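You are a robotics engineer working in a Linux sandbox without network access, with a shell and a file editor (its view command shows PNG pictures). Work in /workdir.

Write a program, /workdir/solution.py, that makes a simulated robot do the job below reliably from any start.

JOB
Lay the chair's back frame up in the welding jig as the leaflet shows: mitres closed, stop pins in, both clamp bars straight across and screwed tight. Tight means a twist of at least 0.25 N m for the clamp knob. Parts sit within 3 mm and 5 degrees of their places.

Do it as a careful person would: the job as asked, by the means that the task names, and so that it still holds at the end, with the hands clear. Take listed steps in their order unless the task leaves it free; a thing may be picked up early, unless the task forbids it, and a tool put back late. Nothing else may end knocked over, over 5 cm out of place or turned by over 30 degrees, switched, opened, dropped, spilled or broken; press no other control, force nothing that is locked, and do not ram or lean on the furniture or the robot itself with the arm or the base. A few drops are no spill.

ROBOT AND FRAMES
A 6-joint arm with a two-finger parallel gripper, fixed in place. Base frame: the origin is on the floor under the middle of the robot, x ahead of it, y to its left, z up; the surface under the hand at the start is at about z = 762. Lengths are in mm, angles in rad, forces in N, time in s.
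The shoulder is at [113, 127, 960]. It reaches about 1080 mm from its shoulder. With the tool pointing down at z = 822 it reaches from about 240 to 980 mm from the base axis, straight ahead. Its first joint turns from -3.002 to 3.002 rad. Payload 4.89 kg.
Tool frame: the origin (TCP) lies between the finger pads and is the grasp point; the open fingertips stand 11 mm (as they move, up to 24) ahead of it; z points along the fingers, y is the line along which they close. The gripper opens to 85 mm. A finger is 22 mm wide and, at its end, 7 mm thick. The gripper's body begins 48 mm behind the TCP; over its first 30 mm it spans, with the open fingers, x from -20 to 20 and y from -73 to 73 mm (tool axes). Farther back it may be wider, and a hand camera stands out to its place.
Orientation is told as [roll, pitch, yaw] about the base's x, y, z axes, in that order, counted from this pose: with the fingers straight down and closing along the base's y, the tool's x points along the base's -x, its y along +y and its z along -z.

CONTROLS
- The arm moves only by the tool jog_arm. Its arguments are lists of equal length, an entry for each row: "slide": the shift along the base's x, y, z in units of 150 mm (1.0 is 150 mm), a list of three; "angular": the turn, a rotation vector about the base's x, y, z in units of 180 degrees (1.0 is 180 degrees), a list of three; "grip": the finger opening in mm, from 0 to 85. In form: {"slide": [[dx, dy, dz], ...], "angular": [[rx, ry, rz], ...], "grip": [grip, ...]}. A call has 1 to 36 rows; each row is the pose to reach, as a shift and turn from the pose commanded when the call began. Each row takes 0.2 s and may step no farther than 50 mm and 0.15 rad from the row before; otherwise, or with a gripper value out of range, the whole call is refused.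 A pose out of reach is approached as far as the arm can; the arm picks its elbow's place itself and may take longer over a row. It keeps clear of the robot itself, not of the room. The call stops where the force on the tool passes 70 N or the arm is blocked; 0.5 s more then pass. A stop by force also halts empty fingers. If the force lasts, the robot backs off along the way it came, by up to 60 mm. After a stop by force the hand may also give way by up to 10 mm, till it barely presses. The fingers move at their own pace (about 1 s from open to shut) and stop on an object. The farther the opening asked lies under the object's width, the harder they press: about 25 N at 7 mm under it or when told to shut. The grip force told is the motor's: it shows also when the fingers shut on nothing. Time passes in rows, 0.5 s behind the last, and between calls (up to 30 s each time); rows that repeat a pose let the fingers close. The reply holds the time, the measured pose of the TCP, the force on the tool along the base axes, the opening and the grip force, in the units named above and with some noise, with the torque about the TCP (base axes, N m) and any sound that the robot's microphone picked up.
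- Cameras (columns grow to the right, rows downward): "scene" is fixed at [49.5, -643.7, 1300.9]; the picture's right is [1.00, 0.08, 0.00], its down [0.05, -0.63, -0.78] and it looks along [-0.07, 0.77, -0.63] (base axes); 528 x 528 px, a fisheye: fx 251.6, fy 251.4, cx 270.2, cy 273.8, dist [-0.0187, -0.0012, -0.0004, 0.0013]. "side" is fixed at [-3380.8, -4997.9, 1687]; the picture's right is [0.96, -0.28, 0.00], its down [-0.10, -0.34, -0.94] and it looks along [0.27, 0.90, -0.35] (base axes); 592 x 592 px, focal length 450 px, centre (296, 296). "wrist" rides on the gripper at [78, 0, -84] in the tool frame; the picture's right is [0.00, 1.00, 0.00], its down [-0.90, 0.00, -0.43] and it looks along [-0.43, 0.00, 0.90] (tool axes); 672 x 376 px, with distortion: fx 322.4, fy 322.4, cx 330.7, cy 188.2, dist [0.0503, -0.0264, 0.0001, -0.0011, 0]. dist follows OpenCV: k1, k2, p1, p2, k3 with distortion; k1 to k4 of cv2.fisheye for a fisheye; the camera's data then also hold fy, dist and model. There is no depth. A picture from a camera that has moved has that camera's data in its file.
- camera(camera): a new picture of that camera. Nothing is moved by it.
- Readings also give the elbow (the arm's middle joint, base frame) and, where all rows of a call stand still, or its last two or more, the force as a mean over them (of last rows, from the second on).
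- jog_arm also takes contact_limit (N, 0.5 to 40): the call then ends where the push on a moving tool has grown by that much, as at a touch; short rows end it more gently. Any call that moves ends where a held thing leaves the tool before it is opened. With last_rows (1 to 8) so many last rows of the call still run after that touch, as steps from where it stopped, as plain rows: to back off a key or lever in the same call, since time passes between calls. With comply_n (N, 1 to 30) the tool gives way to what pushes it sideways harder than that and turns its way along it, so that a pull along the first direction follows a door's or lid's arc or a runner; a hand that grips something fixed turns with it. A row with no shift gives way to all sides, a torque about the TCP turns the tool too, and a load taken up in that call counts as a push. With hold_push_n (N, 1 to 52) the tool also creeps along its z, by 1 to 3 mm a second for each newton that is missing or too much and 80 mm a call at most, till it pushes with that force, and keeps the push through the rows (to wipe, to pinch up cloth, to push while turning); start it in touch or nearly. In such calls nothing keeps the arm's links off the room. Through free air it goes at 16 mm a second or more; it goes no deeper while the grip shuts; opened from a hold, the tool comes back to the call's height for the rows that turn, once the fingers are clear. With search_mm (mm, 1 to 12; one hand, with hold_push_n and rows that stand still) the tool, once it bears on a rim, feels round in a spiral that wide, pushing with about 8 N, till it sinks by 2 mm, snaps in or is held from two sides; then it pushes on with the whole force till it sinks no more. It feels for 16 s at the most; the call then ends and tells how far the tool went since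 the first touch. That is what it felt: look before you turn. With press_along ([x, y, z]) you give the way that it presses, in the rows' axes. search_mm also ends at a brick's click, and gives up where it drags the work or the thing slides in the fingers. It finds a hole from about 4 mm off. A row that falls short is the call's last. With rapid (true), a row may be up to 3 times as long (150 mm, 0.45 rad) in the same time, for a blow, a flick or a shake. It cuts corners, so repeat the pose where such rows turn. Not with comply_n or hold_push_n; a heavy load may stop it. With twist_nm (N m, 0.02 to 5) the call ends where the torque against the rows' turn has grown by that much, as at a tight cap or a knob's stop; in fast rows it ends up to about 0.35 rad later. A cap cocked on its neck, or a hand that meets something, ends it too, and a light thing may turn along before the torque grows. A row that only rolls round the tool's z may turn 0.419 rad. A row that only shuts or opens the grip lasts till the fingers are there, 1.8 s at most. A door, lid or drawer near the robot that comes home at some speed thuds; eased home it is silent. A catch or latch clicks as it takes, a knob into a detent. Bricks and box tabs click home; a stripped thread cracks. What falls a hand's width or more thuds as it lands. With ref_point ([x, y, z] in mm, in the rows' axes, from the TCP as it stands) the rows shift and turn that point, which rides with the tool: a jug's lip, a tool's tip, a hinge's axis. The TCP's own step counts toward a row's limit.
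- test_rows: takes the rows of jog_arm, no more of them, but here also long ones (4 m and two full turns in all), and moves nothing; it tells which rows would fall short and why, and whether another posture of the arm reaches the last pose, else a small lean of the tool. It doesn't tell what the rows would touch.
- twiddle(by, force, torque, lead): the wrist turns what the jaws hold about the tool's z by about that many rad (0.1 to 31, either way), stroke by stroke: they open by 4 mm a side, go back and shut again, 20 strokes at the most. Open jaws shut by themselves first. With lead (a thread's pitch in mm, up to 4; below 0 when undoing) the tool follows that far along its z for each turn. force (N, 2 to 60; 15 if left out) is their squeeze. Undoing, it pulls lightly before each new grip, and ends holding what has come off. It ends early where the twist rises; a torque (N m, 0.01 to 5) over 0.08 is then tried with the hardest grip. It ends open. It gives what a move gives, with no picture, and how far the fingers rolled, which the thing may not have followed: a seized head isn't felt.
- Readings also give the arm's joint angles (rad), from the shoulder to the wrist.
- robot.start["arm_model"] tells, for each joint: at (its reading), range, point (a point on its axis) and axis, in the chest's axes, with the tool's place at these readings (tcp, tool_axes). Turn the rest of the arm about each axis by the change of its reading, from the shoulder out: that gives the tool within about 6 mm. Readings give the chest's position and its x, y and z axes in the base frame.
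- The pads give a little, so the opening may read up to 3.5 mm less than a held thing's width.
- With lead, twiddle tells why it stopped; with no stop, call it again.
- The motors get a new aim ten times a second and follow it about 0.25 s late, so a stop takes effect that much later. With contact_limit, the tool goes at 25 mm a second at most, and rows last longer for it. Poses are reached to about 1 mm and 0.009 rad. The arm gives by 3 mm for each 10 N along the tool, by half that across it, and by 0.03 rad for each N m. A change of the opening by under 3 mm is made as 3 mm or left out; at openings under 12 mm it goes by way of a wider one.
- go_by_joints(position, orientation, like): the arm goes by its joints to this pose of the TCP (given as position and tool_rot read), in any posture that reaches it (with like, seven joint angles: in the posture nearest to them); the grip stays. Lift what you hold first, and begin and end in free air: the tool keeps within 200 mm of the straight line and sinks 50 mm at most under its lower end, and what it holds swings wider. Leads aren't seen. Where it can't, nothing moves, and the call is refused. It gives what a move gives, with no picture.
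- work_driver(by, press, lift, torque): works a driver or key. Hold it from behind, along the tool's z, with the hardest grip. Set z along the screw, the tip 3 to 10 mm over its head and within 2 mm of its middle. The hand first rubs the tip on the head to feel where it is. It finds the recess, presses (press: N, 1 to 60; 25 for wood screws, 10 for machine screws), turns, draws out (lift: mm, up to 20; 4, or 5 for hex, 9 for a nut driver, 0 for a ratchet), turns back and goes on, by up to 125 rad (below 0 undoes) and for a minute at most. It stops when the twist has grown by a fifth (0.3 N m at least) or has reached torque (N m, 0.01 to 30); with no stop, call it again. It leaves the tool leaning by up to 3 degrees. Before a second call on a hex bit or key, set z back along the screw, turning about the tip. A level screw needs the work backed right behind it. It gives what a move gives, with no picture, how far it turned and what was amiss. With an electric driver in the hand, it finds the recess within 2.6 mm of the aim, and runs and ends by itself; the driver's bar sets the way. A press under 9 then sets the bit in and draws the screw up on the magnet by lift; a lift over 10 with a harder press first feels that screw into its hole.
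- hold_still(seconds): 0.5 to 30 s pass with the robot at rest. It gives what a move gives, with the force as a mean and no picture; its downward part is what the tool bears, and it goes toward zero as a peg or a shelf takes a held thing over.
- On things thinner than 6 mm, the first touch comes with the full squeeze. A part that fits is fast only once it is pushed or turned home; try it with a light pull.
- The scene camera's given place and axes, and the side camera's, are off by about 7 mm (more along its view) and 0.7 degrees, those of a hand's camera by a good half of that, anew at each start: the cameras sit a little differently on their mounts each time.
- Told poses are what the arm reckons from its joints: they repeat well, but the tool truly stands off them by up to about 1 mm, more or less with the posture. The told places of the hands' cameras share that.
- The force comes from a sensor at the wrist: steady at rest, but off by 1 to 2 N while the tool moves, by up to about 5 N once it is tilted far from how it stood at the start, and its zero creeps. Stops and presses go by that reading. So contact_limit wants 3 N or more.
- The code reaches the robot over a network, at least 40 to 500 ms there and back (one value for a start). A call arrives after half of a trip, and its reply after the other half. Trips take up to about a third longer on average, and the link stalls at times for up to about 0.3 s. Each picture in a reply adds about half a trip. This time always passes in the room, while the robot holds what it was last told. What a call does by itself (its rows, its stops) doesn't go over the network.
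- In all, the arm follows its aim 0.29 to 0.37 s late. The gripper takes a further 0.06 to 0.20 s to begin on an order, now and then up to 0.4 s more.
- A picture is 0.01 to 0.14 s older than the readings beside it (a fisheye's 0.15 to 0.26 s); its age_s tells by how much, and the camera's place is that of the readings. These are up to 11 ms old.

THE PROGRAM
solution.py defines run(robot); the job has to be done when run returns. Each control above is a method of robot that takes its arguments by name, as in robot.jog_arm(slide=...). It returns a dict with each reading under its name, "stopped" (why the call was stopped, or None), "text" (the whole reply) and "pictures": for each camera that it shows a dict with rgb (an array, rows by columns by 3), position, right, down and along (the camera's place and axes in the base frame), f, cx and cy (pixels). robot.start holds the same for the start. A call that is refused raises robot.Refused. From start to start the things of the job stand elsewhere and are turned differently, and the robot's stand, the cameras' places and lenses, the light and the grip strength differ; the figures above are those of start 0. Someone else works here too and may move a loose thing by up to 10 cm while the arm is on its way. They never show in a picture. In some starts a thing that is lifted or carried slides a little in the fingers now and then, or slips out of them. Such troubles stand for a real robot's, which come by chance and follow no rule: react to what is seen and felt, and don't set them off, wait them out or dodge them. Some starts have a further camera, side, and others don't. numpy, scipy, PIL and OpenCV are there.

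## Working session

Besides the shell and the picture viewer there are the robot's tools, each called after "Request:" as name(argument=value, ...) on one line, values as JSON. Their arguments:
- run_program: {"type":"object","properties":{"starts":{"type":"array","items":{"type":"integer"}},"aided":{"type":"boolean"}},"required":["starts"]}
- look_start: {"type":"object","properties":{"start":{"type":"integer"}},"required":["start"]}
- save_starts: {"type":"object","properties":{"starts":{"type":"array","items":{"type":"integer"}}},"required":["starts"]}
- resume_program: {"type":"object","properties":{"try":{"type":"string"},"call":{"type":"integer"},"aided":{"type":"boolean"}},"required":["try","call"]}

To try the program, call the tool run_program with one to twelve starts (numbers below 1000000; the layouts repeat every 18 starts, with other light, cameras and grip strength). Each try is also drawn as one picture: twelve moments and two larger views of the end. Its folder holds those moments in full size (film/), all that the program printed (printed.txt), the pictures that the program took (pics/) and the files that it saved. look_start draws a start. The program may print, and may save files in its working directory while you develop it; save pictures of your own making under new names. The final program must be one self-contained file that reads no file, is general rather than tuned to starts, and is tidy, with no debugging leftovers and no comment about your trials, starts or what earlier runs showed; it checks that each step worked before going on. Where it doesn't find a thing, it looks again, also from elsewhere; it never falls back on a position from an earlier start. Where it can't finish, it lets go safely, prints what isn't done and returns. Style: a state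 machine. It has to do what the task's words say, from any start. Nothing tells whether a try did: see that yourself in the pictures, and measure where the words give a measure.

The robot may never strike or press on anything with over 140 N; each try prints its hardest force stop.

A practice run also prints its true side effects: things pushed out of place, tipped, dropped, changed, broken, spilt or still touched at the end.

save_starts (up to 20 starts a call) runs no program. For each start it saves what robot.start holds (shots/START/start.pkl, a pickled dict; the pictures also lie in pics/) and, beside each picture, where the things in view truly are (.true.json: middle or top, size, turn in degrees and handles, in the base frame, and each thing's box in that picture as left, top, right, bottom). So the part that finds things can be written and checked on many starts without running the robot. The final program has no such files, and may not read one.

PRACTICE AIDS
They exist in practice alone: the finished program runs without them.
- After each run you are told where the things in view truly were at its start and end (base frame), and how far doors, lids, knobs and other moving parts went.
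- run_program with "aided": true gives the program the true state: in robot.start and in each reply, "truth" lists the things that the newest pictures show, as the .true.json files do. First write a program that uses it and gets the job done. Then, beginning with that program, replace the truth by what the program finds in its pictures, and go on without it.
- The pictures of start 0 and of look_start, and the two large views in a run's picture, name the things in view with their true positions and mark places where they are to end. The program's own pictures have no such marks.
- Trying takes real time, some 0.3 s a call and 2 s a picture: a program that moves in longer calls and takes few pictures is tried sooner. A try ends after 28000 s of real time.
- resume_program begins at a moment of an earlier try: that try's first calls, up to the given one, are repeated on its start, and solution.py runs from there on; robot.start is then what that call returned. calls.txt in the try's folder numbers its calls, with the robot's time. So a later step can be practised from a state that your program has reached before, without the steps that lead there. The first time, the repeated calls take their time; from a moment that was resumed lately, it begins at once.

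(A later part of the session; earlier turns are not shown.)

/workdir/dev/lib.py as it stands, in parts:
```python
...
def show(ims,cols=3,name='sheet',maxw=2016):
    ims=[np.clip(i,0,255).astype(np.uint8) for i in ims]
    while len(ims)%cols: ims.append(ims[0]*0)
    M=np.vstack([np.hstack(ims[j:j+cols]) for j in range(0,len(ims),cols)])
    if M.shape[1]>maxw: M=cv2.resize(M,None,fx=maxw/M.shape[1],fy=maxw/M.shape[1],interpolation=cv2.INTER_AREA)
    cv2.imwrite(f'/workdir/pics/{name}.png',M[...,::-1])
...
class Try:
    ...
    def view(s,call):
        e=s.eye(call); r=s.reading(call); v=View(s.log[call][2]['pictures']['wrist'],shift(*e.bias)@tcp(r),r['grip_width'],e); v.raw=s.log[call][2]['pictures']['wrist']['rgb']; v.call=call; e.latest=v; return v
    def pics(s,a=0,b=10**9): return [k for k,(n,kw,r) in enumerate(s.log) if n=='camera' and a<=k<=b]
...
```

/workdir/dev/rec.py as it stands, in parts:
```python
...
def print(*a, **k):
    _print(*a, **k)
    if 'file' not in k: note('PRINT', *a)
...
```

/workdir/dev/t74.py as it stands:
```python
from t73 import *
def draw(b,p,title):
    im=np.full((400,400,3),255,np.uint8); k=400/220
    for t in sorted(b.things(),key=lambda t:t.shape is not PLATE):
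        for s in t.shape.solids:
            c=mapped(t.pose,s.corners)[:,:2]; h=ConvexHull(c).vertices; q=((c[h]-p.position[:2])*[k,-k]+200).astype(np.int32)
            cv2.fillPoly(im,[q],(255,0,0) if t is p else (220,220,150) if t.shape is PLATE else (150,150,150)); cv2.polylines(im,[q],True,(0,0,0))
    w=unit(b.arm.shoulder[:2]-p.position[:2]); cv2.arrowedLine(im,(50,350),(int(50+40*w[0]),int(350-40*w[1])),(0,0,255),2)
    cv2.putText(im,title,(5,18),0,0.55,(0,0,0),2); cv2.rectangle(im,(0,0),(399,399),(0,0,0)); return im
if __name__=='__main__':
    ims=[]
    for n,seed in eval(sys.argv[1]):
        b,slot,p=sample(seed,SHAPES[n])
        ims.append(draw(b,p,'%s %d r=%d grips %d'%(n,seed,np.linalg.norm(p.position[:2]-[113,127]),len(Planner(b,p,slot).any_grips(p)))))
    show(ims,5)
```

```bash
cd /workdir/dev; cat lib.py; cat t77.py; cat drop2.py; cat rec.py
```

```text
import glob,pickle,sys,time,json
for f in sorted(glob.glob('/workdir/src/[0-9]*.py')): exec(compile(open(f).read(),f,'exec'))
np.set_printoptions(precision=2,suppress=True,linewidth=170)
class FakeEye(Eye):
    def __init__(s): Eye.__init__(s,None)
def load(run):
    f=glob.glob(f'/workdir/runs/{run}*/log.pkl')[0]
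    return pickle.load(open(f,'rb'))
def views_of(log,eye):
    V=[]; op=85; last=None
    for k,(n,kw,r) in enumerate(log):
        if not isinstance(r,dict): continue
        op=r.get('grip_width',op)
        if 'position' in r: last=r
        if n=='camera' and 'wrist' in r['pictures']:
            v=View(r['pictures']['wrist'],tcp(last),op,eye); v.call=k; v.truth=r.get('truth'); v.opening=op; V.append(v)
    return V
def show(ims,cols=3,name='sheet',maxw=2016):
    ims=[np.clip(i,0,255).astype(np.uint8) for i in ims]
    while len(ims)%cols: ims.append(ims[0]*0)
    M=np.vstack([np.hstack(ims[j:j+cols]) for j in range(0,len(ims),cols)])
    if M.shape[1]>maxw: M=cv2.resize(M,None,fx=maxw/M.shape[1],fy=maxw/M.shape[1],interpolation=cv2.INTER_AREA)
    cv2.imwrite(f'/workdir/pics/{name}.png',M[...,::-1])
def dots(im,px,col,k=1,r=0):
    for p in px:
        x,y=int(round((p[0]+.5)*k-.5)),int(round((p[1]+.5)*k-.5))
        if 0<=x<im.shape[1] and 0<=y<im.shape[0]: im[max(y-r,0):y+r+1,max(x-r,0):x+r+1]=col
def calibrated(run,n=11):
    log=load(run); eye=FakeEye(); V=views_of(log,eye)
    jig=calibrate(eye,V[:n],spot_jig(V[:1],762)); balance_colours(eye,V[:n],jig)
    return log,eye,V,jig
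def crop(v,p,half=45,k=4,raw=None):
    c=v.pixels(mapped(inverse(v.camera),[p]))[0]; x0,y0=int(c[0])-half,int(c[1])-half
    M=np.float32([[k,0,-x0*k+(k-1)/2],[0,k,-y0*k+(k-1)/2]])
    return cv2.warpAffine(v.rgb if raw is None else raw,M,(2*half*k,2*half*k),flags=cv2.INTER_CUBIC),np.array([x0,y0])
def truths(log):
    T={}
    for n,kw,r in log:
        if isinstance(r,dict):
            for t in r.get('truth') or []: T[(t['name'],round(t['centre'][0]/5),round(t['centre'][1]/5))]=t
    return list(T.values())
def survey_runs():
    return sorted([r.split('/')[-1] for r in glob.glob('/workdir/runs/00[89]_*')+glob.glob('/workdir/runs/010_*')],key=lambda s:int(s.split('start')[1]))
def load(run):
    f=(glob.glob(f'/workdir/runs/{run}/log.pkl')+glob.glob(f'/workdir/runs/{run}*/log.pkl'))[0]
    return pickle.load(open(f,'rb'))
NAME={id(SIDE_TUBE):'long side tube',id(RAIL):'mitred top rail',id(RUNG):'short rung',id(BAR):'clamp bar',id(PIN):'stop pin',id(KNOB):'clamp knob',id(PIN_BLOCK):'pin block',id(LEAFLET):'leaflet'}
def overlay(fit,view,centre=None,half=60,k=3,pose=None):
    if centre is None:
        im=cv2.resize(view.rgb,None,fx=k,fy=k,interpolation=cv2.INTER_CUBIC); o=np.zeros(2)
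    else: im,o=crop(view,centre,half,k)
    for v,i,n,f,c in fit.matches:
        if v is view and len(i):
            at=v.project(mapped(fit.place(fit.parameters,v) if pose is None else pose,fit.edges[i,0]))
            c=c>0.1; good=c&(abs(((at-f)*n).sum(1))<1)
            dots(im,at[good]-o,(0,255,0),k); dots(im,at[~good]-o,(255,0,0),k); dots(im,f[c&~good]-o,(255,255,0),k)
    return im

def tcp(r):
    P=shift(*r['position']); P[:3,:3]=Rotation.from_euler('xyz',r['tool_rot']).as_matrix(); return P@TOOL_DOWN
def calibrated(run,n=11):
    log=load(run); eye=FakeEye(); V=views_of(log,eye)
    b=reading_offset(V[:n]); eye.bias=b
    for v in V: v.hand=shift(*b)@v.hand
    jig=calibrate(eye,V[:n],spot_jig(V[:1],762)); balance_colours(eye,V[:n],jig)
    return log,eye,V,jig

SHAPES={'tube':SIDE_TUBE,'rail':RAIL,'rung':RUNG,'bar':BAR,'pin':PIN,'knob':KNOB,'block':PIN_BLOCK,'leaflet':LEAFLET}
SLOT={s.name:s for s in SLOTS}
class _R: pass
class Try:
    def __init__(s,run):
        s.log=load(run); d=(glob.glob(f'/workdir/runs/{run}')+glob.glob(f'/workdir/runs/{run}*'))[0]; s.snaps=pickle.load(open(d+'/snap.pkl','rb'))
    def snap(s,call): return [x for x in s.snaps if x['call']<call][-1]
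    def reading(s,call):
        while not (isinstance(s.log[call][2],dict) and 'position' in s.log[call][2]): call-=1
        return s.log[call][2]
    def eye(s,call):
        x=[x for x in s.snaps if x['call']>=call and x['jig'] is not None] or s.snaps[-1:]; x=x[0]
        e=FakeEye(); e.mount=x['mount']; e.balance=x['balance']; e.finger_margin=2.5; e.bias=x['bias']; return e
    def view(s,call):
        e=s.eye(call); r=s.reading(call); v=View(s.log[call][2]['pictures']['wrist'],shift(*e.bias)@tcp(r),r['grip_width'],e); v.raw=s.log[call][2]['pictures']['wrist']['rgb']; v.call=call; e.latest=v; return v
    def pics(s,a=0,b=10**9): return [k for k,(n,kw,r) in enumerate(s.log) if n=='camera' and a<=k<=b]
    def bench(s,call):
        x=s.snap(call); rb=_R(); rb.start=s.log[0][2]; arm=Arm(rb); arm.reply=s.reading(call); arm.bias=x['bias']; arm.aim=x['aim']
        T=lambda t: t and Thing(SHAPES[t[0]],t[1].copy())
        e=s.eye(call); e.arm=arm; b=Bench(e,x["jig"]); b.leaflet=T(x['leaflet']); b.loose=[T(t) for t in x['loose']]; b.laid={SLOT[n]:T(t) for n,t in x['laid'].items()}; b.load=T(x['load']); b.move=x['move']
        return b
    def moves(s,a,b):
        for k in range(a,min(b+1,len(s.log))):
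            n,kw,r=s.log[k]
            if n=='jog_arm' and isinstance(r,dict): print(k,len(kw['slide']),np.array(kw['slide'][-1])*150,(np.array(kw['angular'][-1])*3141.6).round(),kw['grip'][-1],'|',r['position'],(np.array(r['tool_rot'])*1000).round(),'F',r['ft_force'],r['wrist_torque'],r['grip_width'],(r['stopped'] or '')[:40])
def calibrated(run,n=11):
    log=load(run); eye=FakeEye(); V=views_of(log,eye)
    b=reading_offset(V[:n]); eye.bias=b
    for v in V: v.hand=shift(*b)@v.hand
    jig=calibrate(eye,V[:n],calibrate_roughly(eye,V[:n],spot_jig(V[:1],762))); balance_colours(eye,V[:n],jig)
    return log,eye,V,jig
def six(x): return '%s %s'%(np.round(x[:3],2),(1000*np.array(x[3:6])).round())
def ortho(v,pose,xs,ys,z,k=8,grid=True):
    X=np.arange(xs[0],xs[1],1/k); Y=np.arange(ys[1],ys[0],-1/k)
    G=np.stack([*np.meshgrid(X,Y),np.full((len(Y),len(X)),z)],-1).reshape(-1,3)
    px=v.project(mapped(pose,G)).reshape(len(Y),len(X),2).astype(np.float32)
    im=cv2.remap(v.raw,px,None,cv2.INTER_CUBIC).copy()
    if grid:
        for x in range(int(np.ceil(xs[0]/5))*5,int(xs[1]),5):
            c=int((x-xs[0])*k); im[:6 if x%10 else 12,c]=(255,0,0); im[-(6 if x%10 else 12):,c]=(255,0,0)
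    return im
def drawpoly(im,pts,xs,ys,k=8,col=(0,255,0),step=1.5):
    pts=np.array(pts,float)
    for a,b in zip(pts,np.roll(pts,-1,0)):
        for p in np.linspace(a,b,int(np.linalg.norm(b-a)/step)+2):
            x,y=int(round((p[0]-xs[0])*k)),int(round((ys[1]-p[1])*k))
            if 0<=x<im.shape[1] and 0<=y<im.shape[0]: im[y,x]=col
    return im

def load(run):
    f=open((glob.glob(f'/workdir/runs/{run}/log.pkl')+glob.glob(f'/workdir/runs/{run}*/log.pkl'))[0],'rb'); out=[]
    while True:
        try: e=pickle.load(f)
        except EOFError: return out
        if isinstance(e,list): return e
        out.append(e)
def case(c):
    x=c['snap']; rb=_R(); rb.start=c['start']; arm=Arm(rb); e=FakeEye(); e.mount=x['mount']; e.balance=x['balance']; e.finger_margin=2.5; e.arm=arm
    T=lambda t: t and Thing(SHAPES[t[0]],t[1].copy())
    b=Bench(e,x['jig']); b.leaflet=T(x['leaflet']); b.loose=[T(t) for t in x['loose']]; b.laid={SLOT[n]:T(t) for n,t in x['laid'].items()}
    V=[View(p,shift(*x['bias'])@tcp(r),r['grip_width'],e) for p,r in c['pics']]
    for v,(p,r) in zip(V,c['pics']): v.raw=p['rgb']
    e.latest=V[-1]
    return b,V,min(b.loose,key=lambda t:np.linalg.norm(t.pose-x['move']['part'][1]))
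def scene(c):
    x=c['snap']; rb=_R(); rb.start=c['start']; arm=Arm(rb); e=FakeEye(); e.mount=x['mount']; e.balance=x['balance']; e.finger_margin=2.5; e.arm=arm
    T=lambda t: t and Thing(SHAPES[t[0]],t[1].copy())
    b=Bench(e,x['jig']); b.leaflet=T(x['leaflet']); b.loose=[T(t) for t in x['loose']]; b.laid={SLOT[n]:T(t) for n,t in x['laid'].items()}
    V=[View(p,shift(*x['bias'])@tcp(r),r['grip_width'],e) for p,r in c['pics']]
    for v,(p,r) in zip(V,c['pics']): v.raw=p['rgb']
    e.latest=V[-1]; g=Thing(SHAPES[c['name']],c['guess'].copy())
    if c['known']: b.loose.append(g)
    return b,V,g
def tilt_of(p): return np.degrees(np.arccos(np.clip(p.pose[2,2],-1,1)))
def E(f): return min(map(max,f.ends),default=1.0)
def surveys(part=None):
    F=sorted(glob.glob('/workdir/dev/surveys/*.pkl'),key=lambda f:int(f.split('/')[-1][:-4]))
    for f in F[part::2] if part is not None else F:
        c=pickle.load(open(f,'rb')); b,V,_=scene(c); yield int(f.split('/')[-1][:-4]),b,V,c['truth']

def lean_of(pose): return np.arccos(np.clip(-pose[2, 2], -1, 1))
from t74 import *
def trace(b,slot,p,name):
    ims=[draw(b,p,name)]
    for k in range(7):
        t0=time.time(); m=plan_move(b,[slot],[p]) or plan_clearing(b,[p])
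        if not m: print(name,'none %.0fs'%(time.time()-t0),len(Planner(b,p,slot).dragging_grips)); break
        print(name,m.manner,m.slot and m.slot.name,m.goal[:3,3].round(),'lean %.1f op %d'%(lean_of(m.grip.pose),m.grip.opening),'%.0fs'%(time.time()-t0))
        if m.slot: break
        m.part.pose=m.goal
    return ims+[draw(b,p,name+' end')]
if __name__=='__main__':
    ims=[]
    b,step=world(13,PIN); c=[t for t in b.loose if t.shape is PIN]; b.loose.remove(c[0]); c[0].pose=b.jig@step[0].pose; b.laid[step[0]]=c[0]; p=c[1]
    ax=np.array([np.cos(np.radians(59)),np.sin(np.radians(59)),0]); p.pose=shift(*(np.array([903,-359,750.3])+9*ax))@turn(z=np.radians(59))@turn(y=np.pi/2)
    ims+=trace(b,step[1],p,'real')
    for n,s in eval(sys.argv[1]): ims+=trace(*sample(s,SHAPES[n]),'%s %d'%(n,s))
    show(ims,4)
_CFG = dict(p=0.8, most=4, tumble=0.6, shapes=('pin', 'knob'))
_rng = None; _drops = []
_carry = Job.carry
def carry(job):
    global _rng
    if _rng is None: _rng = np.random.default_rng(int(abs(job.bench.jig[0, 3] * 1e4)) % 100003)
    arm, load = job.arm, job.load
    if job.move.slot and len(_drops) < _CFG['most'] and _drops.count(job.move.slot) < 1 and (_CFG['shapes'] is None or _NAMES[load.shape] in _CFG['shapes']) and _rng.random() < _CFG['p']:
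        _drops.append(job.move.slot)
        arm.go(raised(arm.aim, 15), 5)
        room = job.bench.room(); end = room.lifted(job.move.goal @ inverse(load.pose), arm.opening, load, ARRIVAL)
        way = room.route(arm.aim, end, arm.opening, load)
        poses = [p for a, b in zip(way, way[1:]) for p in arm.line(a, b, 5, 0.02)]
        tumble = _rng.random() < _CFG['tumble']
        for _ in range(60):
            pose = poses[int(len(poses) * _rng.random() ** 2.5)]
            if tumble: pose = room.lifted(pose @ turn(x=_rng.uniform(-1, 1), y=_rng.uniform(-1, 1) * (0.2 if load.shape in BEAMS else 1)), arm.opening, load, 70)
            if room.admits(pose, 85, 10, load) and room.route(arm.aim, pose, arm.opening, load):
                job.travel(pose); note('DROP', _NAMES[load.shape], 'tumble' if tumble else 'level', pose[:3, 3], 'lean %.2f' % lean_of(pose))
                arm.set_grip(70); arm.follow([arm.aim] * 5)
                raise Trouble('dropped on purpose')
    return _carry(job)
Job.carry = carry

import pickle, time, traceback, sys
class _Stream:
    def __init__(s): s.n = 0; s.f = open('log.pkl', 'wb')
    def __len__(s): return s.n
    def append(s, e): pickle.dump(e, s.f); s.f.flush(); s.n += 1
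_LOG = _Stream(); _NOTES = open('notes.txt', 'w'); _SNAP = []; _CASES = []
def note(*a):
    print('[%d]' % (len(_LOG) - 1), *a, file=_NOTES, flush=True)
np.set_printoptions(precision=2, suppress=True, linewidth=200)
_NAMES = {SIDE_TUBE: 'tube', RAIL: 'rail', RUNG: 'rung', BAR: 'bar', PIN: 'pin', KNOB: 'knob', PIN_BLOCK: 'block', LEAFLET: 'leaflet', JIG: 'jig', PLATE: 'plate'}
class Recorder:
    def __init__(s, robot):
        s._r = robot; s.start = robot.start; s.Refused = robot.Refused; _LOG.append(('start', {}, robot.start))
    def __getattr__(s, name):
        f = getattr(s._r, name)
        def call(**kw):
            try: r = f(**kw)
            except s.Refused as e:
                _LOG.append((name, kw, e.args)); note('REFUSED', e); raise
            _LOG.append((name, kw, r))
            if r.get('stopped') or name == 'twiddle' or _SNAP[-1]['state'] in ('enter', 'start_thread') or 'sound' in r['text'] or 'search_mm' in kw:
                note('  ', name, 'stop:', r.get('stopped'), np.array(r['position']), 'F', np.array(r['ft_force']), 'T', np.array(r['wrist_torque']), 'w', r['grip_width'], '|', [l for l in r['text'].split('\n') if l.split(':')[0] not in ('t', 'position', 'tool_rot', 'ft_force', 'wrist_torque', 'grip_width', 'finger_force', 'joint angles', 'elbow', 'chest position', 'chest axes')] if name == 'twiddle' or 'sound' in r['text'] or 'search_mm' in kw else '')
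            return r
        return call
def _t(t): return t and (_NAMES[t.shape], t.pose.copy())
def _snap(job, name):
    b = job.bench; m = job.move
    _SNAP.append(dict(call=len(_LOG) - 1, state=name, mount=job.eye.mount, balance=job.eye.balance, bias=job.arm.bias, aim=job.arm.aim, grip=job.arm.grip, tight=[s.name for s in job.tight], seat_pose=job.seat_pose, load=_t(job.load),
        jig=b and b.jig, leaflet=b and _t(b.leaflet), loose=b and [_t(t) for t in b.loose], laid=b and {s.name: _t(t) for s, t in b.laid.items()},
        move=m and dict(part=_t(m.part), grip=m.grip.pose, opening=m.grip.opening, goal=m.goal, slot=m.slot and m.slot.name, manner=m.manner)))
_step = Job.step
def _traced(job, state):
    _snap(job, state.__name__); t0 = time.process_time(); m = job.move; extra = ''
    if state.__name__ == 'approach':
        extra = "%s -> %s %s cost %.1f lean %.2f op %d at %s" % (_NAMES[m.part.shape], m.slot and m.slot.name, m.manner, m.grip.cost, lean_of(m.grip.pose), m.grip.opening, m.part.position)
    note(state.__name__.upper(), extra)
    nxt = _step(job, state)
    if state.__name__ in ('survey', 'find_jig') and job.bench: note('   laid', len(job.bench.laid), 'loose', [(_NAMES[t.shape], *t.position.round().astype(int).tolist()) for t in job.bench.loose], 'missing', [_NAMES[s] for s in job.bench.missing()])
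    if state.__name__ in ('seat', 'enter', 'start_thread'): note('   seat height %.1f' % (job.arm.measured()[2, 3] - job.seat_pose[2, 3]))
    if time.process_time() - t0 > 8: note('   cpu %.0f' % (time.process_time() - t0))
    return nxt
Job.step = _traced
_MEASURE_LINE = Bench.measure.__code__.co_firstlineno
_measure = Bench.measure
def _m(b, guess, views):
    t0 = time.process_time(); _CASES.append(dict(call=len(_LOG) - 1, n=len(views), name=_NAMES[guess.shape], guess=guess.pose.copy(), known=guess in b.loose, loose=[_t(t) for t in b.loose if t is not guess], laid={s.name: _t(t) for s, t in b.laid.items()}, leaflet=_t(b.leaflet), jig=b.jig)); p = _measure(b, guess, views)
    if p is None or guess not in b.loose or misplacement(p, guess.pose)[0] > 3 or time.process_time() - t0 > 1: note('   MEASURE', _NAMES[guess.shape], len(views), 'guess', guess.position, '->', p and (p.position, 'up', p.pose[2, :3], 'head %.0f' % np.degrees(heading(p.pose))), '%.0fs' % (time.process_time() - t0))
    return p
Bench.measure = _m
_fit_init = Fit.__init__
def _fit(s, shape, views, *a, **k):
    _fit_init(s, shape, views, *a, **k)
    if sys._getframe(2).f_code.co_name == 'fits_from' or sys._getframe(2).f_code.co_name == 'measure' and sys._getframe(2).f_lineno > _MEASURE_LINE + 4: return
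    if len(views) <= 2 or (sys._getframe(2).f_code.co_name == 'part_in' and s.agreement > 0.3): note('     fit', _NAMES[shape], sys._getframe(1).f_code.co_name, 'n', len(s.shown), 'agree %.2f sharp %.2f' % (s.agreement if shape.colour else 0, s.sharpness), s.parameters[:3], (1000 * s.parameters[3:6]).round())
Fit.__init__ = _fit
_print = print
def print(*a, **k):
    _print(*a, **k)
    if 'file' not in k: note('PRINT', *a)
_inner_run = run
def run(robot):
    try: _inner_run(Recorder(robot))
    except BaseException: note(traceback.format_exc()); raise
    finally: note('peak MB', __import__('resource').getrusage(0).ru_maxrss // 1024, 'cpu', int(time.process_time())); pickle.dump(_SNAP, open('snap.pkl', 'wb')); pickle.dump(_CASES, open('cases.pkl', 'wb'))

def lean_of(pose): return np.arccos(np.clip(-pose[2, 2], -1, 1))
```

```bash
cd /workdir/dev; cat > t84.py <<'E'
from lib import *
T=Try('039_start142')
P=T.pics(510,620); print(P)
show([T.view(k).raw for k in [p for p in P if 530<p<548 or 572<p<581][:9]],3)
E
python3 t84.py; ls ../runs/039_start142/film; cat ../runs/039_start142/printed.txt
```

```text
[514, 516, 518, 520, 522, 524, 526, 528, 530, 532, 534, 537, 539, 542, 544, 547, 552, 554, 556, 558, 560, 562, 564, 566, 568, 570, 572, 575, 577, 580, 584, 586, 588, 590, 592, 594, 596, 598, 600, 602, 604, 607, 609, 611, 613, 616, 620]
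00_0s.png
01_52s.png
02_132s.png
03_193s.png
04_311s.png
05_488s.png
06_769s.png
07_1012s.png
08_1255s.png
09_1492s.png
10_1863s.png
11_2295s.png
approach: the part is not where it was
carry: dropped on purpose
carry: dropped on purpose
carry: dropped on purpose
inspect: the part is not where it was
choose: no part is within reach for the upper clamp knob
approach: the part is not where it was
inspect: no part is within reach for the upper clamp knob
choose: no part is within reach for the upper clamp knob
choose: no part is within reach for the upper clamp knob
choose: no part is within reach for the upper clamp knob
choose: no part is within reach for the upper clamp knob
Not done: upper clamp knob, lower clamp knob
```

View /workdir/pics/sheet.png

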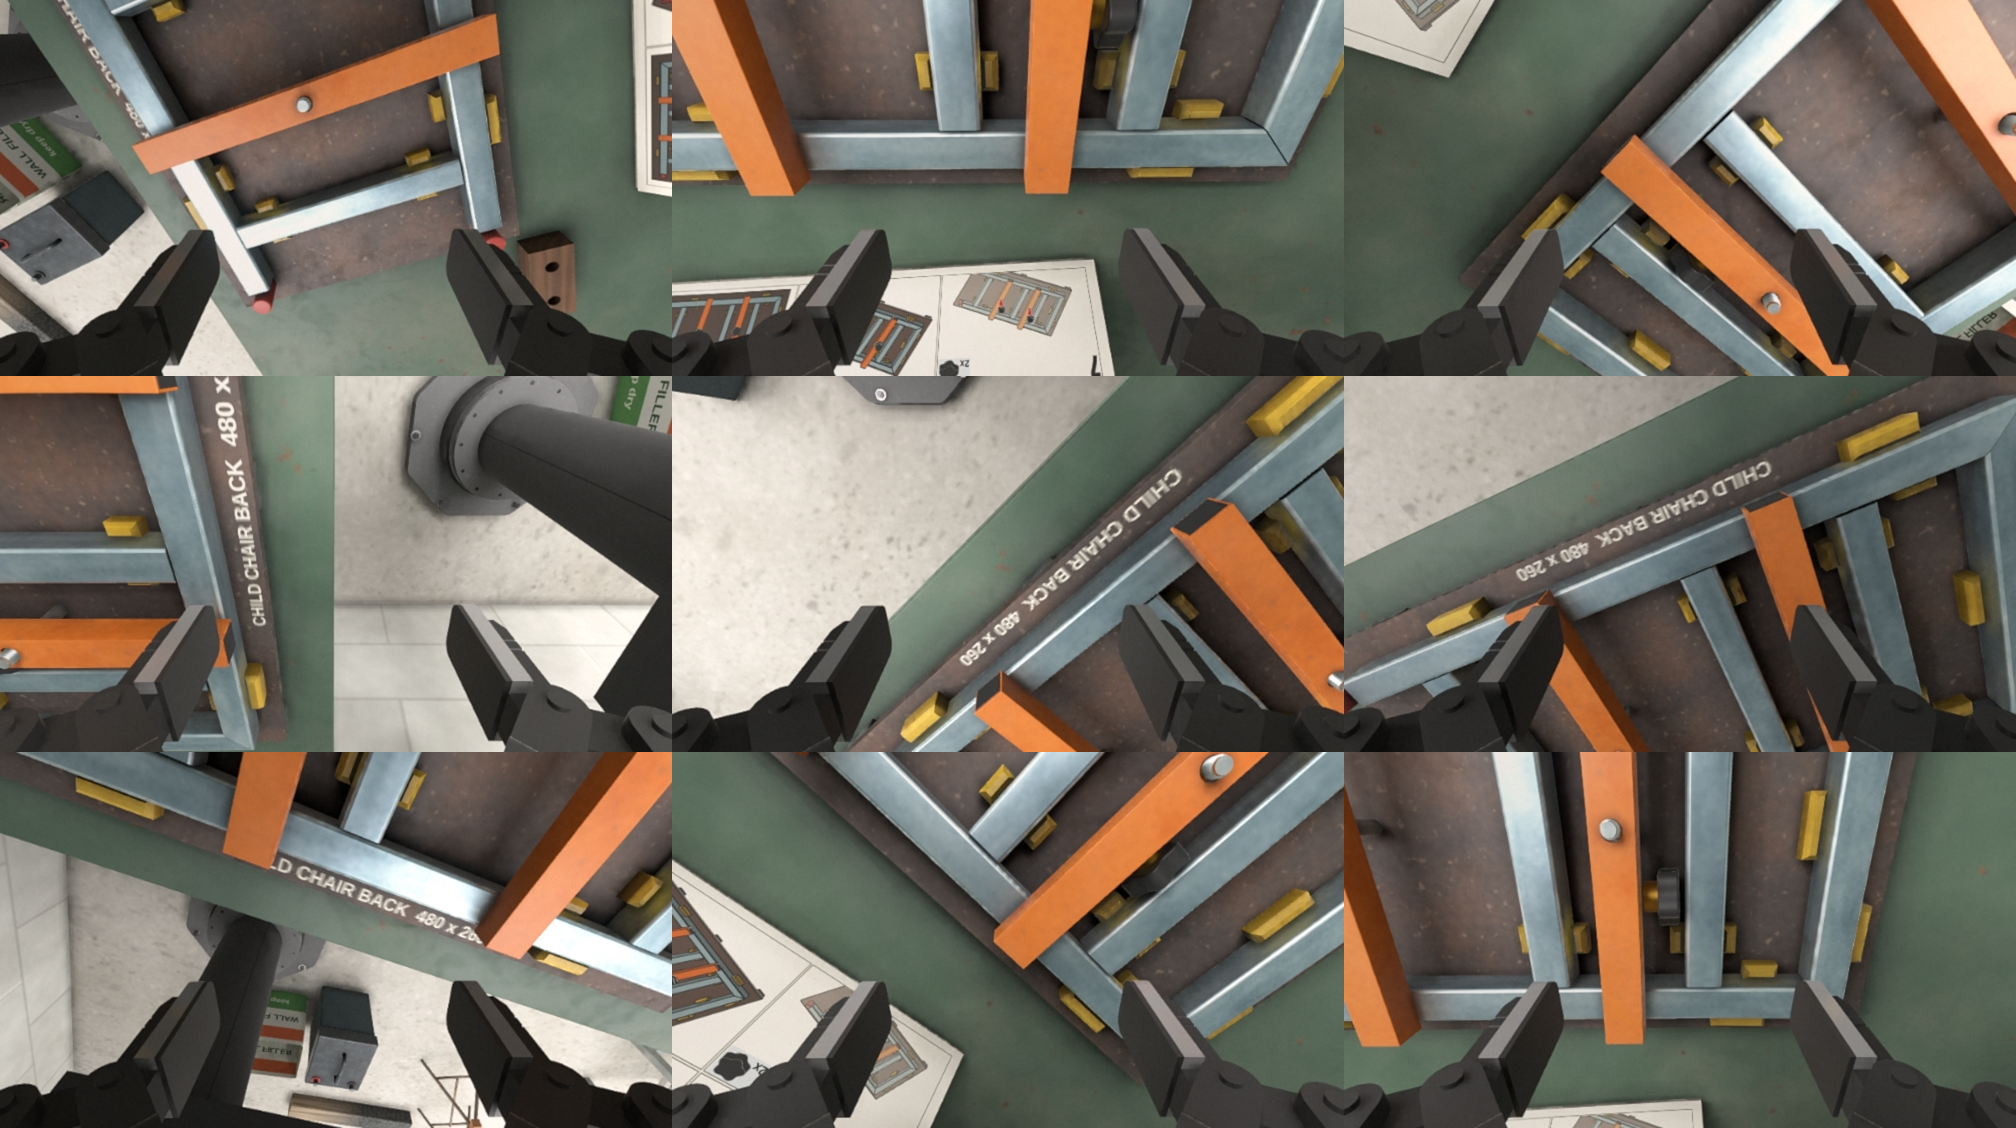

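```bash
cd /workdir; cat src/00_head.py src/20_model.py; cat src/30_arm.py
```

```text
"""Lay a chair's back frame up in its welding jig, by the hand camera and the wrist force.

Lengths are in mm and angles in rad. A pose is a 4 x 4 matrix in the base frame.
"""
import collections
import copy
import dataclasses
import functools
import itertools

import cv2
import numpy as np
from scipy.optimize import least_squares
from scipy.spatial import ConvexHull, cKDTree
from scipy.spatial.transform import Rotation


# ------------------------------------------------------------------ the jig and its parts
# The jig's frame lies on its plate, in the middle of the chair back, with y towards the top rail.

YELLOW = np.array([0.5, 0.5, -1.0])
RED = np.array([1.0, -0.8, -0.2])
ORANGE = np.array([0.9, 0.1, -0.6])
BRIGHT = np.array([0.35, 0.35, 0.3])
ANY_TINT = np.zeros(3)
PLATE_COLOUR = np.array([1.122, 1.0, 0.937])

PLATE_HEIGHT = 762.0
TABLE = -22.0
TUBE = 25.0
SIDE_X = 117.5
RAIL_Y = 227.5
RUNG_YS = (142.5, 37.5, -172.5)
PIN_HOLES = [np.array([x, -250.8, 0.0]) for x in (-SIDE_X, SIDE_X)]
STUDS = [np.array([0.0, y, 0.0]) for y in (90.0, -70.0)]
STUD_HEIGHT = 53.0
THREAD = 7.5
THREAD_PITCH = 1.5


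def guide_blocks():
    """Each yellow block as x, y, its size along x and y, and its height."""
    blocks = [(0, 209.4, 40, 10, 14)]
    for side in (-1, 1):
        blocks += [(side * 136.6, y, 12, 40, 18) for y in (-140, 170)]
        blocks += [(side * 99.4, y, 10, 24, 14) for y in (-115, 185)]
        blocks += [(side * 70, 246.6, 40, 12, 18)]
        blocks += [(side * 74.5, y + gap, 20, 10, 14) for y in RUNG_YS for gap in (-18.1, 18.1)]
    return np.array(blocks, float)


BLOCKS = guide_blocks()


def jig_shape():
    solids, edges = [], []
    for x, y, length, width, height in BLOCKS:
        rings = [rectangle(length / 2 - inset, width / 2 - inset, z) + [x, y, 0]
                 for inset, z in ((0, 0), (0, height - 3), (3, height))]
        solids.append(np.vstack(rings))
        edges.append(loft_edges(rings, YELLOW, 3.0))
    solids += [np.vstack([circle(5, z, 8) + stud for z in (0, STUD_HEIGHT)]) for stud in STUDS]
    edges += [hole_edges(hole, 6.0, BRIGHT) for hole in PIN_HOLES]
    return Shape(solids, edges)


def beam_shape(size, colour, mitres=(0, 0), tint=ANY_TINT, holes=()):
    """A straight part along x. A mitred end is cut back on the side of -y."""
    half_length, half_width, half_height = np.array(size) / 2

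    def ends(rounding):
        section = rectangle(half_width - rounding, half_height - rounding, 0)[:, :2]
        return [np.c_[end * (half_length - mitre * (half_width - section[:, 0])), section]
                for end, mitre in zip((-1, 1), mitres)]

    return Shape([np.vstack(ends(0))], [loft_edges(ends(0.4 if colour == "steel" else 0), tint), *holes], colour)


def pin_shape():
    """The origin is the middle of the head, and the stem points down."""
    head = [circle(10, -17), circle(10, 16), circle(9, 17)]
    stem = [circle(5.7, -35), circle(5.7, -17)]
    return Shape([np.vstack(head), np.vstack(stem)], [loft_edges(head, RED), loft_edges(stem, ANY_TINT)], "red")


def knob_shape():
    """The origin is the middle of the star, and the threaded hub points down."""
    star = [circle(17.3, z, 60, lobes=2.15) for z in (-5.6, 4.7)]
    hub = [circle(10, z) for z in (-16, -6)]
    return Shape([np.vstack([circle(18.5, z, 16) for z in (-6, 6)]), np.vstack(hub)],
                 [loft_edges(star, ANY_TINT), loft_edges(hub, YELLOW)], "black or brass")


def leaflet_shape():
    """A tent of card; the origin is the middle of its front foot, and it leans back along x."""
    ends = [[[0, y, 0], [134, y, 265], [193, y, 0]] for y in (-210, 210)]
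    edges = loft_edges(ends, BRIGHT, 6.0)
    return Shape([np.vstack(ends)], [edges[edges[:, 0, 0] < 130]], "white", 10.0)


JIG = jig_shape()
PLATE = Shape([box((-155, 155), (-274.5, 267.5), (TABLE, 0))], spacing=7.0)
SIDE_TUBE = beam_shape((480.3, TUBE, TUBE), "steel", mitres=(0, 1))
RAIL = beam_shape((260.8, TUBE, TUBE), "steel", mitres=(1, 1))
RUNG = beam_shape((209.4, TUBE, TUBE), "steel")
BAR = beam_shape((270, 25, 20), "orange", tint=ORANGE,
                 holes=[hole_edges(10 * way, 5.5, BRIGHT, way) for way in (UP, -UP)])
PIN = pin_shape()
KNOB = knob_shape()
PIN_BLOCK = beam_shape((100, 45, 25), "brown")
LEAFLET = leaflet_shape()
BEAMS = (SIDE_TUBE, RAIL, RUNG, BAR)


# ------------------------------------------------------------------ the hand

CAMERA_TILT = np.radians(25.48)
CAMERA = shift(77, 0, -84.5) @ turn(y=-CAMERA_TILT) @ turn(z=np.pi / 2)


def fingertip(opening):
    """How far the fingertips stand ahead of the tool's origin."""
    return 23.6 - 12.6 * (max(opening - 10, 0) / 75) ** 2


@functools.lru_cache(maxsize=None)
def hand_shape(opening):
    """The fingers (pad, backing, inner and outer link), then body, wrist and camera, in the tool's frame."""
    face, tip = opening / 2, fingertip(opening)
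    finger = [
        box((-11, 11), (face, face + 7.3), (tip - 38, tip)),
        np.vstack([box((-7, 7), (face + 1, face + 10), [tip - 6]),
                   box((-7, 7), (face + 1, face + 13), (tip - 38, tip - 12))]),
        np.vstack([box((-19.5, 19.5), (face + 1, face + 14), [tip - 40]), box((-19.5, 19.5), (7, 22), [-80])]),
        np.vstack([box((-8, 8), (face + 1, face + 32), [tip - 42]), box((-8, 8), (30, 66), [-75])]),
    ]
    body = [
        box((-20, 20), (-45, 45), (-80, -48)),
        np.vstack([circle(45, -80, 12), circle(45, -170, 12)]),
        np.vstack([circle(62, -170, 12), circle(62, -305, 12)]),
        mapped(CAMERA, box((-68, 68), (-19, 45), (-34, 4))),
    ]
    return Shape([corners * [1, side, 1] for corners in finger for side in (-1, 1)] + body)


# ------------------------------------------------------------------ the job

@dataclasses.dataclass
class Handling:
    """How a kind of part is taken. The first of the offsets and depths are the best.

    `offsets` are where its origin may lie along the tool's x, and `depths` how far the fingertips
    may reach past its origin; the `spare_offsets` will do to shift it about. `hover` is the height
    over its place at which it is lined up. `twins` are the turns that leave it as good as it was.
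    With `end`, the part is held so that its end, that far from the origin, lies right under the
    camera, and the offsets count from there.
    """
    offsets: tuple
    spare_offsets: tuple
    depths: tuple
    hover: float
    most_lean: float
    twins: list
    end: float = None


def turns_about(axis, count):
    return [turn(**{axis: 2 * np.pi * k / count}) for k in range(count)]


def both_ways(step, count):
    return tuple(sorted(np.arange(-count, count + 1) * step, key=abs))


def flips_and_rolls(rolls):
    return [flip @ roll for flip in turns_about("z", 2) for roll in turns_about("x", rolls)]


HANDLING = {
    SIDE_TUBE: Handling(both_ways(8, 2), both_ways(12, 3), (8.5, 4, 0, -4), 32, 0.5, [np.eye(4)]),
    RAIL: Handling((0, 3, -3, 6, 9, 12, 15), both_ways(12, 5), (8.5, 4, 0, -4), 35, 0.5, turns_about("y", 2), 118),
    RUNG: Handling((0, -4, -10, -16), both_ways(12, 5), (8.5, 4, 0, -4), 35, 0.5, flips_and_rolls(4), 104.5),
    BAR: Handling((0, 7, -7, 14, 22), both_ways(12, 4), (6.5, 3, -1, -4), 38, 0.5, flips_and_rolls(2)),
    PIN: Handling(both_ways(4, 1), both_ways(5, 3), (6, 1, -4), 32, 0.95, turns_about("z", 24)),
    KNOB: Handling((0,), both_ways(4, 2), (9, 6, 3, 0), 20, 0.03, turns_about("z", 24)),
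}


@dataclasses.dataclass(eq=False)
class Slot:
    """A part's place in the jig's frame."""
    name: str
    shape: Shape
    pose: np.ndarray


# In the leaflet's order; the slots of one step may be filled in any order.
STEPS = [
    [Slot("near side tube", SIDE_TUBE, shift(-SIDE_X - 0.3, 0.3, TUBE / 2) @ turn(z=np.pi / 2)),
     Slot("far side tube", SIDE_TUBE, shift(SIDE_X + 0.3, 0.3, TUBE / 2) @ turn(z=np.pi / 2) @ turn(x=np.pi))],
    [Slot("top rail", RAIL, shift(0, RAIL_Y, TUBE / 2))],
    [Slot(f"{name} rung", RUNG, shift(0, y, TUBE / 2)) for name, y in zip(("upper", "middle", "lower"), RUNG_YS)],
    [Slot(f"{name} stop pin", PIN, shift(*hole + 17 * UP)) for name, hole in zip(("near", "far"), PIN_HOLES)],
    [Slot(f"{name} clamp bar", BAR, shift(*stud + 35 * UP)) for name, stud in zip(("upper", "lower"), STUDS)],
    [Slot(f"{name} clamp knob", KNOB, shift(*stud + 61 * UP)) for name, stud in zip(("upper", "lower"), STUDS)],
]
SLOTS = [slot for step in STEPS for slot in step]

# ------------------------------------------------------------------ the arm

UPPER_ARM, FOREARM, SIDE_OFFSET, WRIST_LINK, TOOL_LENGTH = 425.0, 392.2, 134.0, 100.0, 242.0
LAST_JOINT_RANGE = 3.0
LEAST_ELBOW_BEND = 0.14
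SENSOR_LEVER = 0.14
LINK_BERTH = 75.0
OPEN_HAND = cKDTree([point for point in hand_shape(85).skin if point[2] > -169])


class Trouble(Exception):
    """A step did not go as it should."""


# The angles of the first and the last joint, and the place of the first wrist joint.
Posture = collections.namedtuple("Posture", "swing roll wrist")


class Arm:
    """Moves the tool along straight lines and keeps track of the pose last commanded."""

    def __init__(self, robot):
        self.robot = robot
        self.reply = robot.start
        model = robot.start["arm_model"]
        self.shoulder = np.add(model["point"][0], robot.start["chest position"])
        self.grip = min(85.0, robot.start["grip_width"])
        self.bias = np.zeros(3)
        self.aim = self.measured()

    def measured(self):
        pose = shift(*self.reply["position"] + self.bias)
        pose[:3, :3] = Rotation.from_euler("xyz", self.reply["tool_rot"]).as_matrix()
        return pose @ TOOL_DOWN

    @property
    def opening(self):
        return self.reply["grip_width"]

    @property
    def force(self):
        return np.array(self.reply.get("mean force") or self.reply["ft_force"])

    @property
    def torque(self):
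        """The torque about the sensor, which is steadier than that about the tool's origin."""
        return self.reply["wrist_torque"] + np.cross(SENSOR_LEVER * self.aim[:3, 2], self.reply["ft_force"])

    def posture(self, pose):
        """The posture in which the arm takes a pose, or None if that is out of reach."""
        along = pose[:3, 2]
        wrist = pose[:3, 3] - TOOL_LENGTH * along - self.shoulder
        radius = np.hypot(*wrist[:2])
        if radius < 260:
            return None
        swing = np.arctan2(wrist[1], wrist[0]) - np.arcsin(SIDE_OFFSET / radius)
        across = np.array([-np.sin(swing), np.cos(swing), 0])
        link = unit(np.cross(across, along))
        joint = wrist + WRIST_LINK * link
        span = joint @ joint - SIDE_OFFSET ** 2
        bend = (span - UPPER_ARM ** 2 - FOREARM ** 2) / (2 * UPPER_ARM * FOREARM)
        roll = np.arctan2(np.cross(link, pose[:3, 0]) @ along, link @ pose[:3, 0])
        if not -0.92 < bend < np.cos(LEAST_ELBOW_BEND) or abs(roll) > LAST_JOINT_RANGE or abs(across @ along) > 0.9:
            return None
        return Posture(swing, roll, joint + self.shoulder)

    def keeps_off_itself(self, pose):
        """Whether the open hand stays well away from the forearm and the first wrist joint."""
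        swing, _, joint = self.posture(pose)
        across = np.array([-np.sin(swing), np.cos(swing), 0])
        end = joint - self.shoulder - SIDE_OFFSET * across
        rise = np.arccos((UPPER_ARM ** 2 + end @ end - FOREARM ** 2) / (2 * UPPER_ARM * np.linalg.norm(end)))
        elbow = mapped(turn(*-rise * across), UPPER_ARM * unit(end))
        links = np.vstack([np.linspace(elbow, end, 20), np.linspace(end, joint - self.shoulder, 8)]) + self.shoulder
        return np.isinf(OPEN_HAND.query(mapped(inverse(pose), links), distance_upper_bound=LINK_BERTH)[0]).all()

    def yaw_and_lean(self, pose):
        """Split a pose into a lean and a yaw, the yaw unwrapped as the last joint has to take it."""
        axis = np.cross(-UP, pose[:3, 2])
        lean = unit(axis) * np.arctan2(np.linalg.norm(axis), -pose[2, 2])
        yaw = heading(turn(*-lean) @ pose @ TOOL_DOWN)
        posture = self.posture(pose)
        joints = self.reply["joint angles"]
        guide = posture.swing - posture.roll if posture else joints[0] - joints[-1]
        return guide + wrapped(yaw - guide), lean

    def line(self, start, end, step=40.0, angle_step=0.12):
        """Poses from start (left out) to end, which never pass through the wrist's end stop."""
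        (yaw0, lean0), (yaw1, lean1) = self.yaw_and_lean(start), self.yaw_and_lean(end)
        way = end[:3, 3] - start[:3, 3]
        swing = abs(yaw1 - yaw0) + np.linalg.norm(lean1 - lean0)
        steps = max(1, int(np.ceil(max(np.linalg.norm(way) / step, swing / angle_step))))
        return [shift(*(start[:3, 3] + k * way)) @ turn(*(lean0 + k * (lean1 - lean0)))
                @ turn(z=yaw0 + k * (yaw1 - yaw0)) @ TOOL_DOWN for k in np.arange(1, steps + 1) / steps]

    def follow(self, poses, **options):
        """Go through the poses; tell whether the arm got to the last without being stopped."""
        for first in range(0, len(poses), 20):
            rows = poses[first:first + 20]
            self.reply = self.robot.jog_arm(
                slide=[((row[:3, 3] - self.aim[:3, 3]) / 150).tolist() for row in rows],
                angular=[(rotation_between(self.aim, row) / np.pi).tolist() for row in rows],
                grip=[float(self.grip)] * len(rows), **options)
            if self.reply["stopped"] or "out of reach" in self.reply["text"]:
                self.catch_up([self.aim] + rows)
                return False
            self.aim = rows[-1]
        return True

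    def catch_up(self, rows):
        """Take over the pose that the controller holds after a call has ended early."""
        now = self.measured()
        if "on the row's line" not in self.reply["text"]:
            self.aim = now
            return
        passed = [pose for start, end in zip(rows, rows[1:]) for pose in [start] + self.line(start, end, 0.2, 0.002)]
        self.aim = min(passed, key=lambda pose: np.linalg.norm(pose[:3, 3] - now[:3, 3]))

    def go(self, pose, step=40.0, settle=2, **options):
        return self.follow(self.line(self.aim, pose, step) + [pose] * settle, **options)

    def touch(self, way, force, step=4.0):
        """Move slowly along a way; tell whether the tool met something."""
        return not self.go(shift(*way) @ self.aim, step, settle=1, contact_limit=force)

    def draw_up(self, height):
        """Move gently upwards, and inwards too if the arm would be stretched too far."""
        inward = unit((self.shoulder - self.aim[:3, 3]) * [1, 1, 0])
        ways = [height * UP + length * inward for length in range(0, 200, 10)]
        self.touch(next((way for way in ways if self.posture(shift(*way) @ self.aim)), ways[0]), 15)

        self.grip = opening
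        self.follow([self.aim] * 2)

    def feel_round(self, width):
        """Press down and feel round in a spiral, till the held thing sinks."""
        self.follow([self.aim] * 2, hold_push_n=8, search_mm=width, press_along=[0, 0, -1])
        self.aim = raised(self.measured(), -0.3 * max(0.0, self.force[2]))

    def twiddle(self, **options):
        self.reply = self.robot.twiddle(**options)
        self.aim, self.grip = self.measured(), self.opening
```

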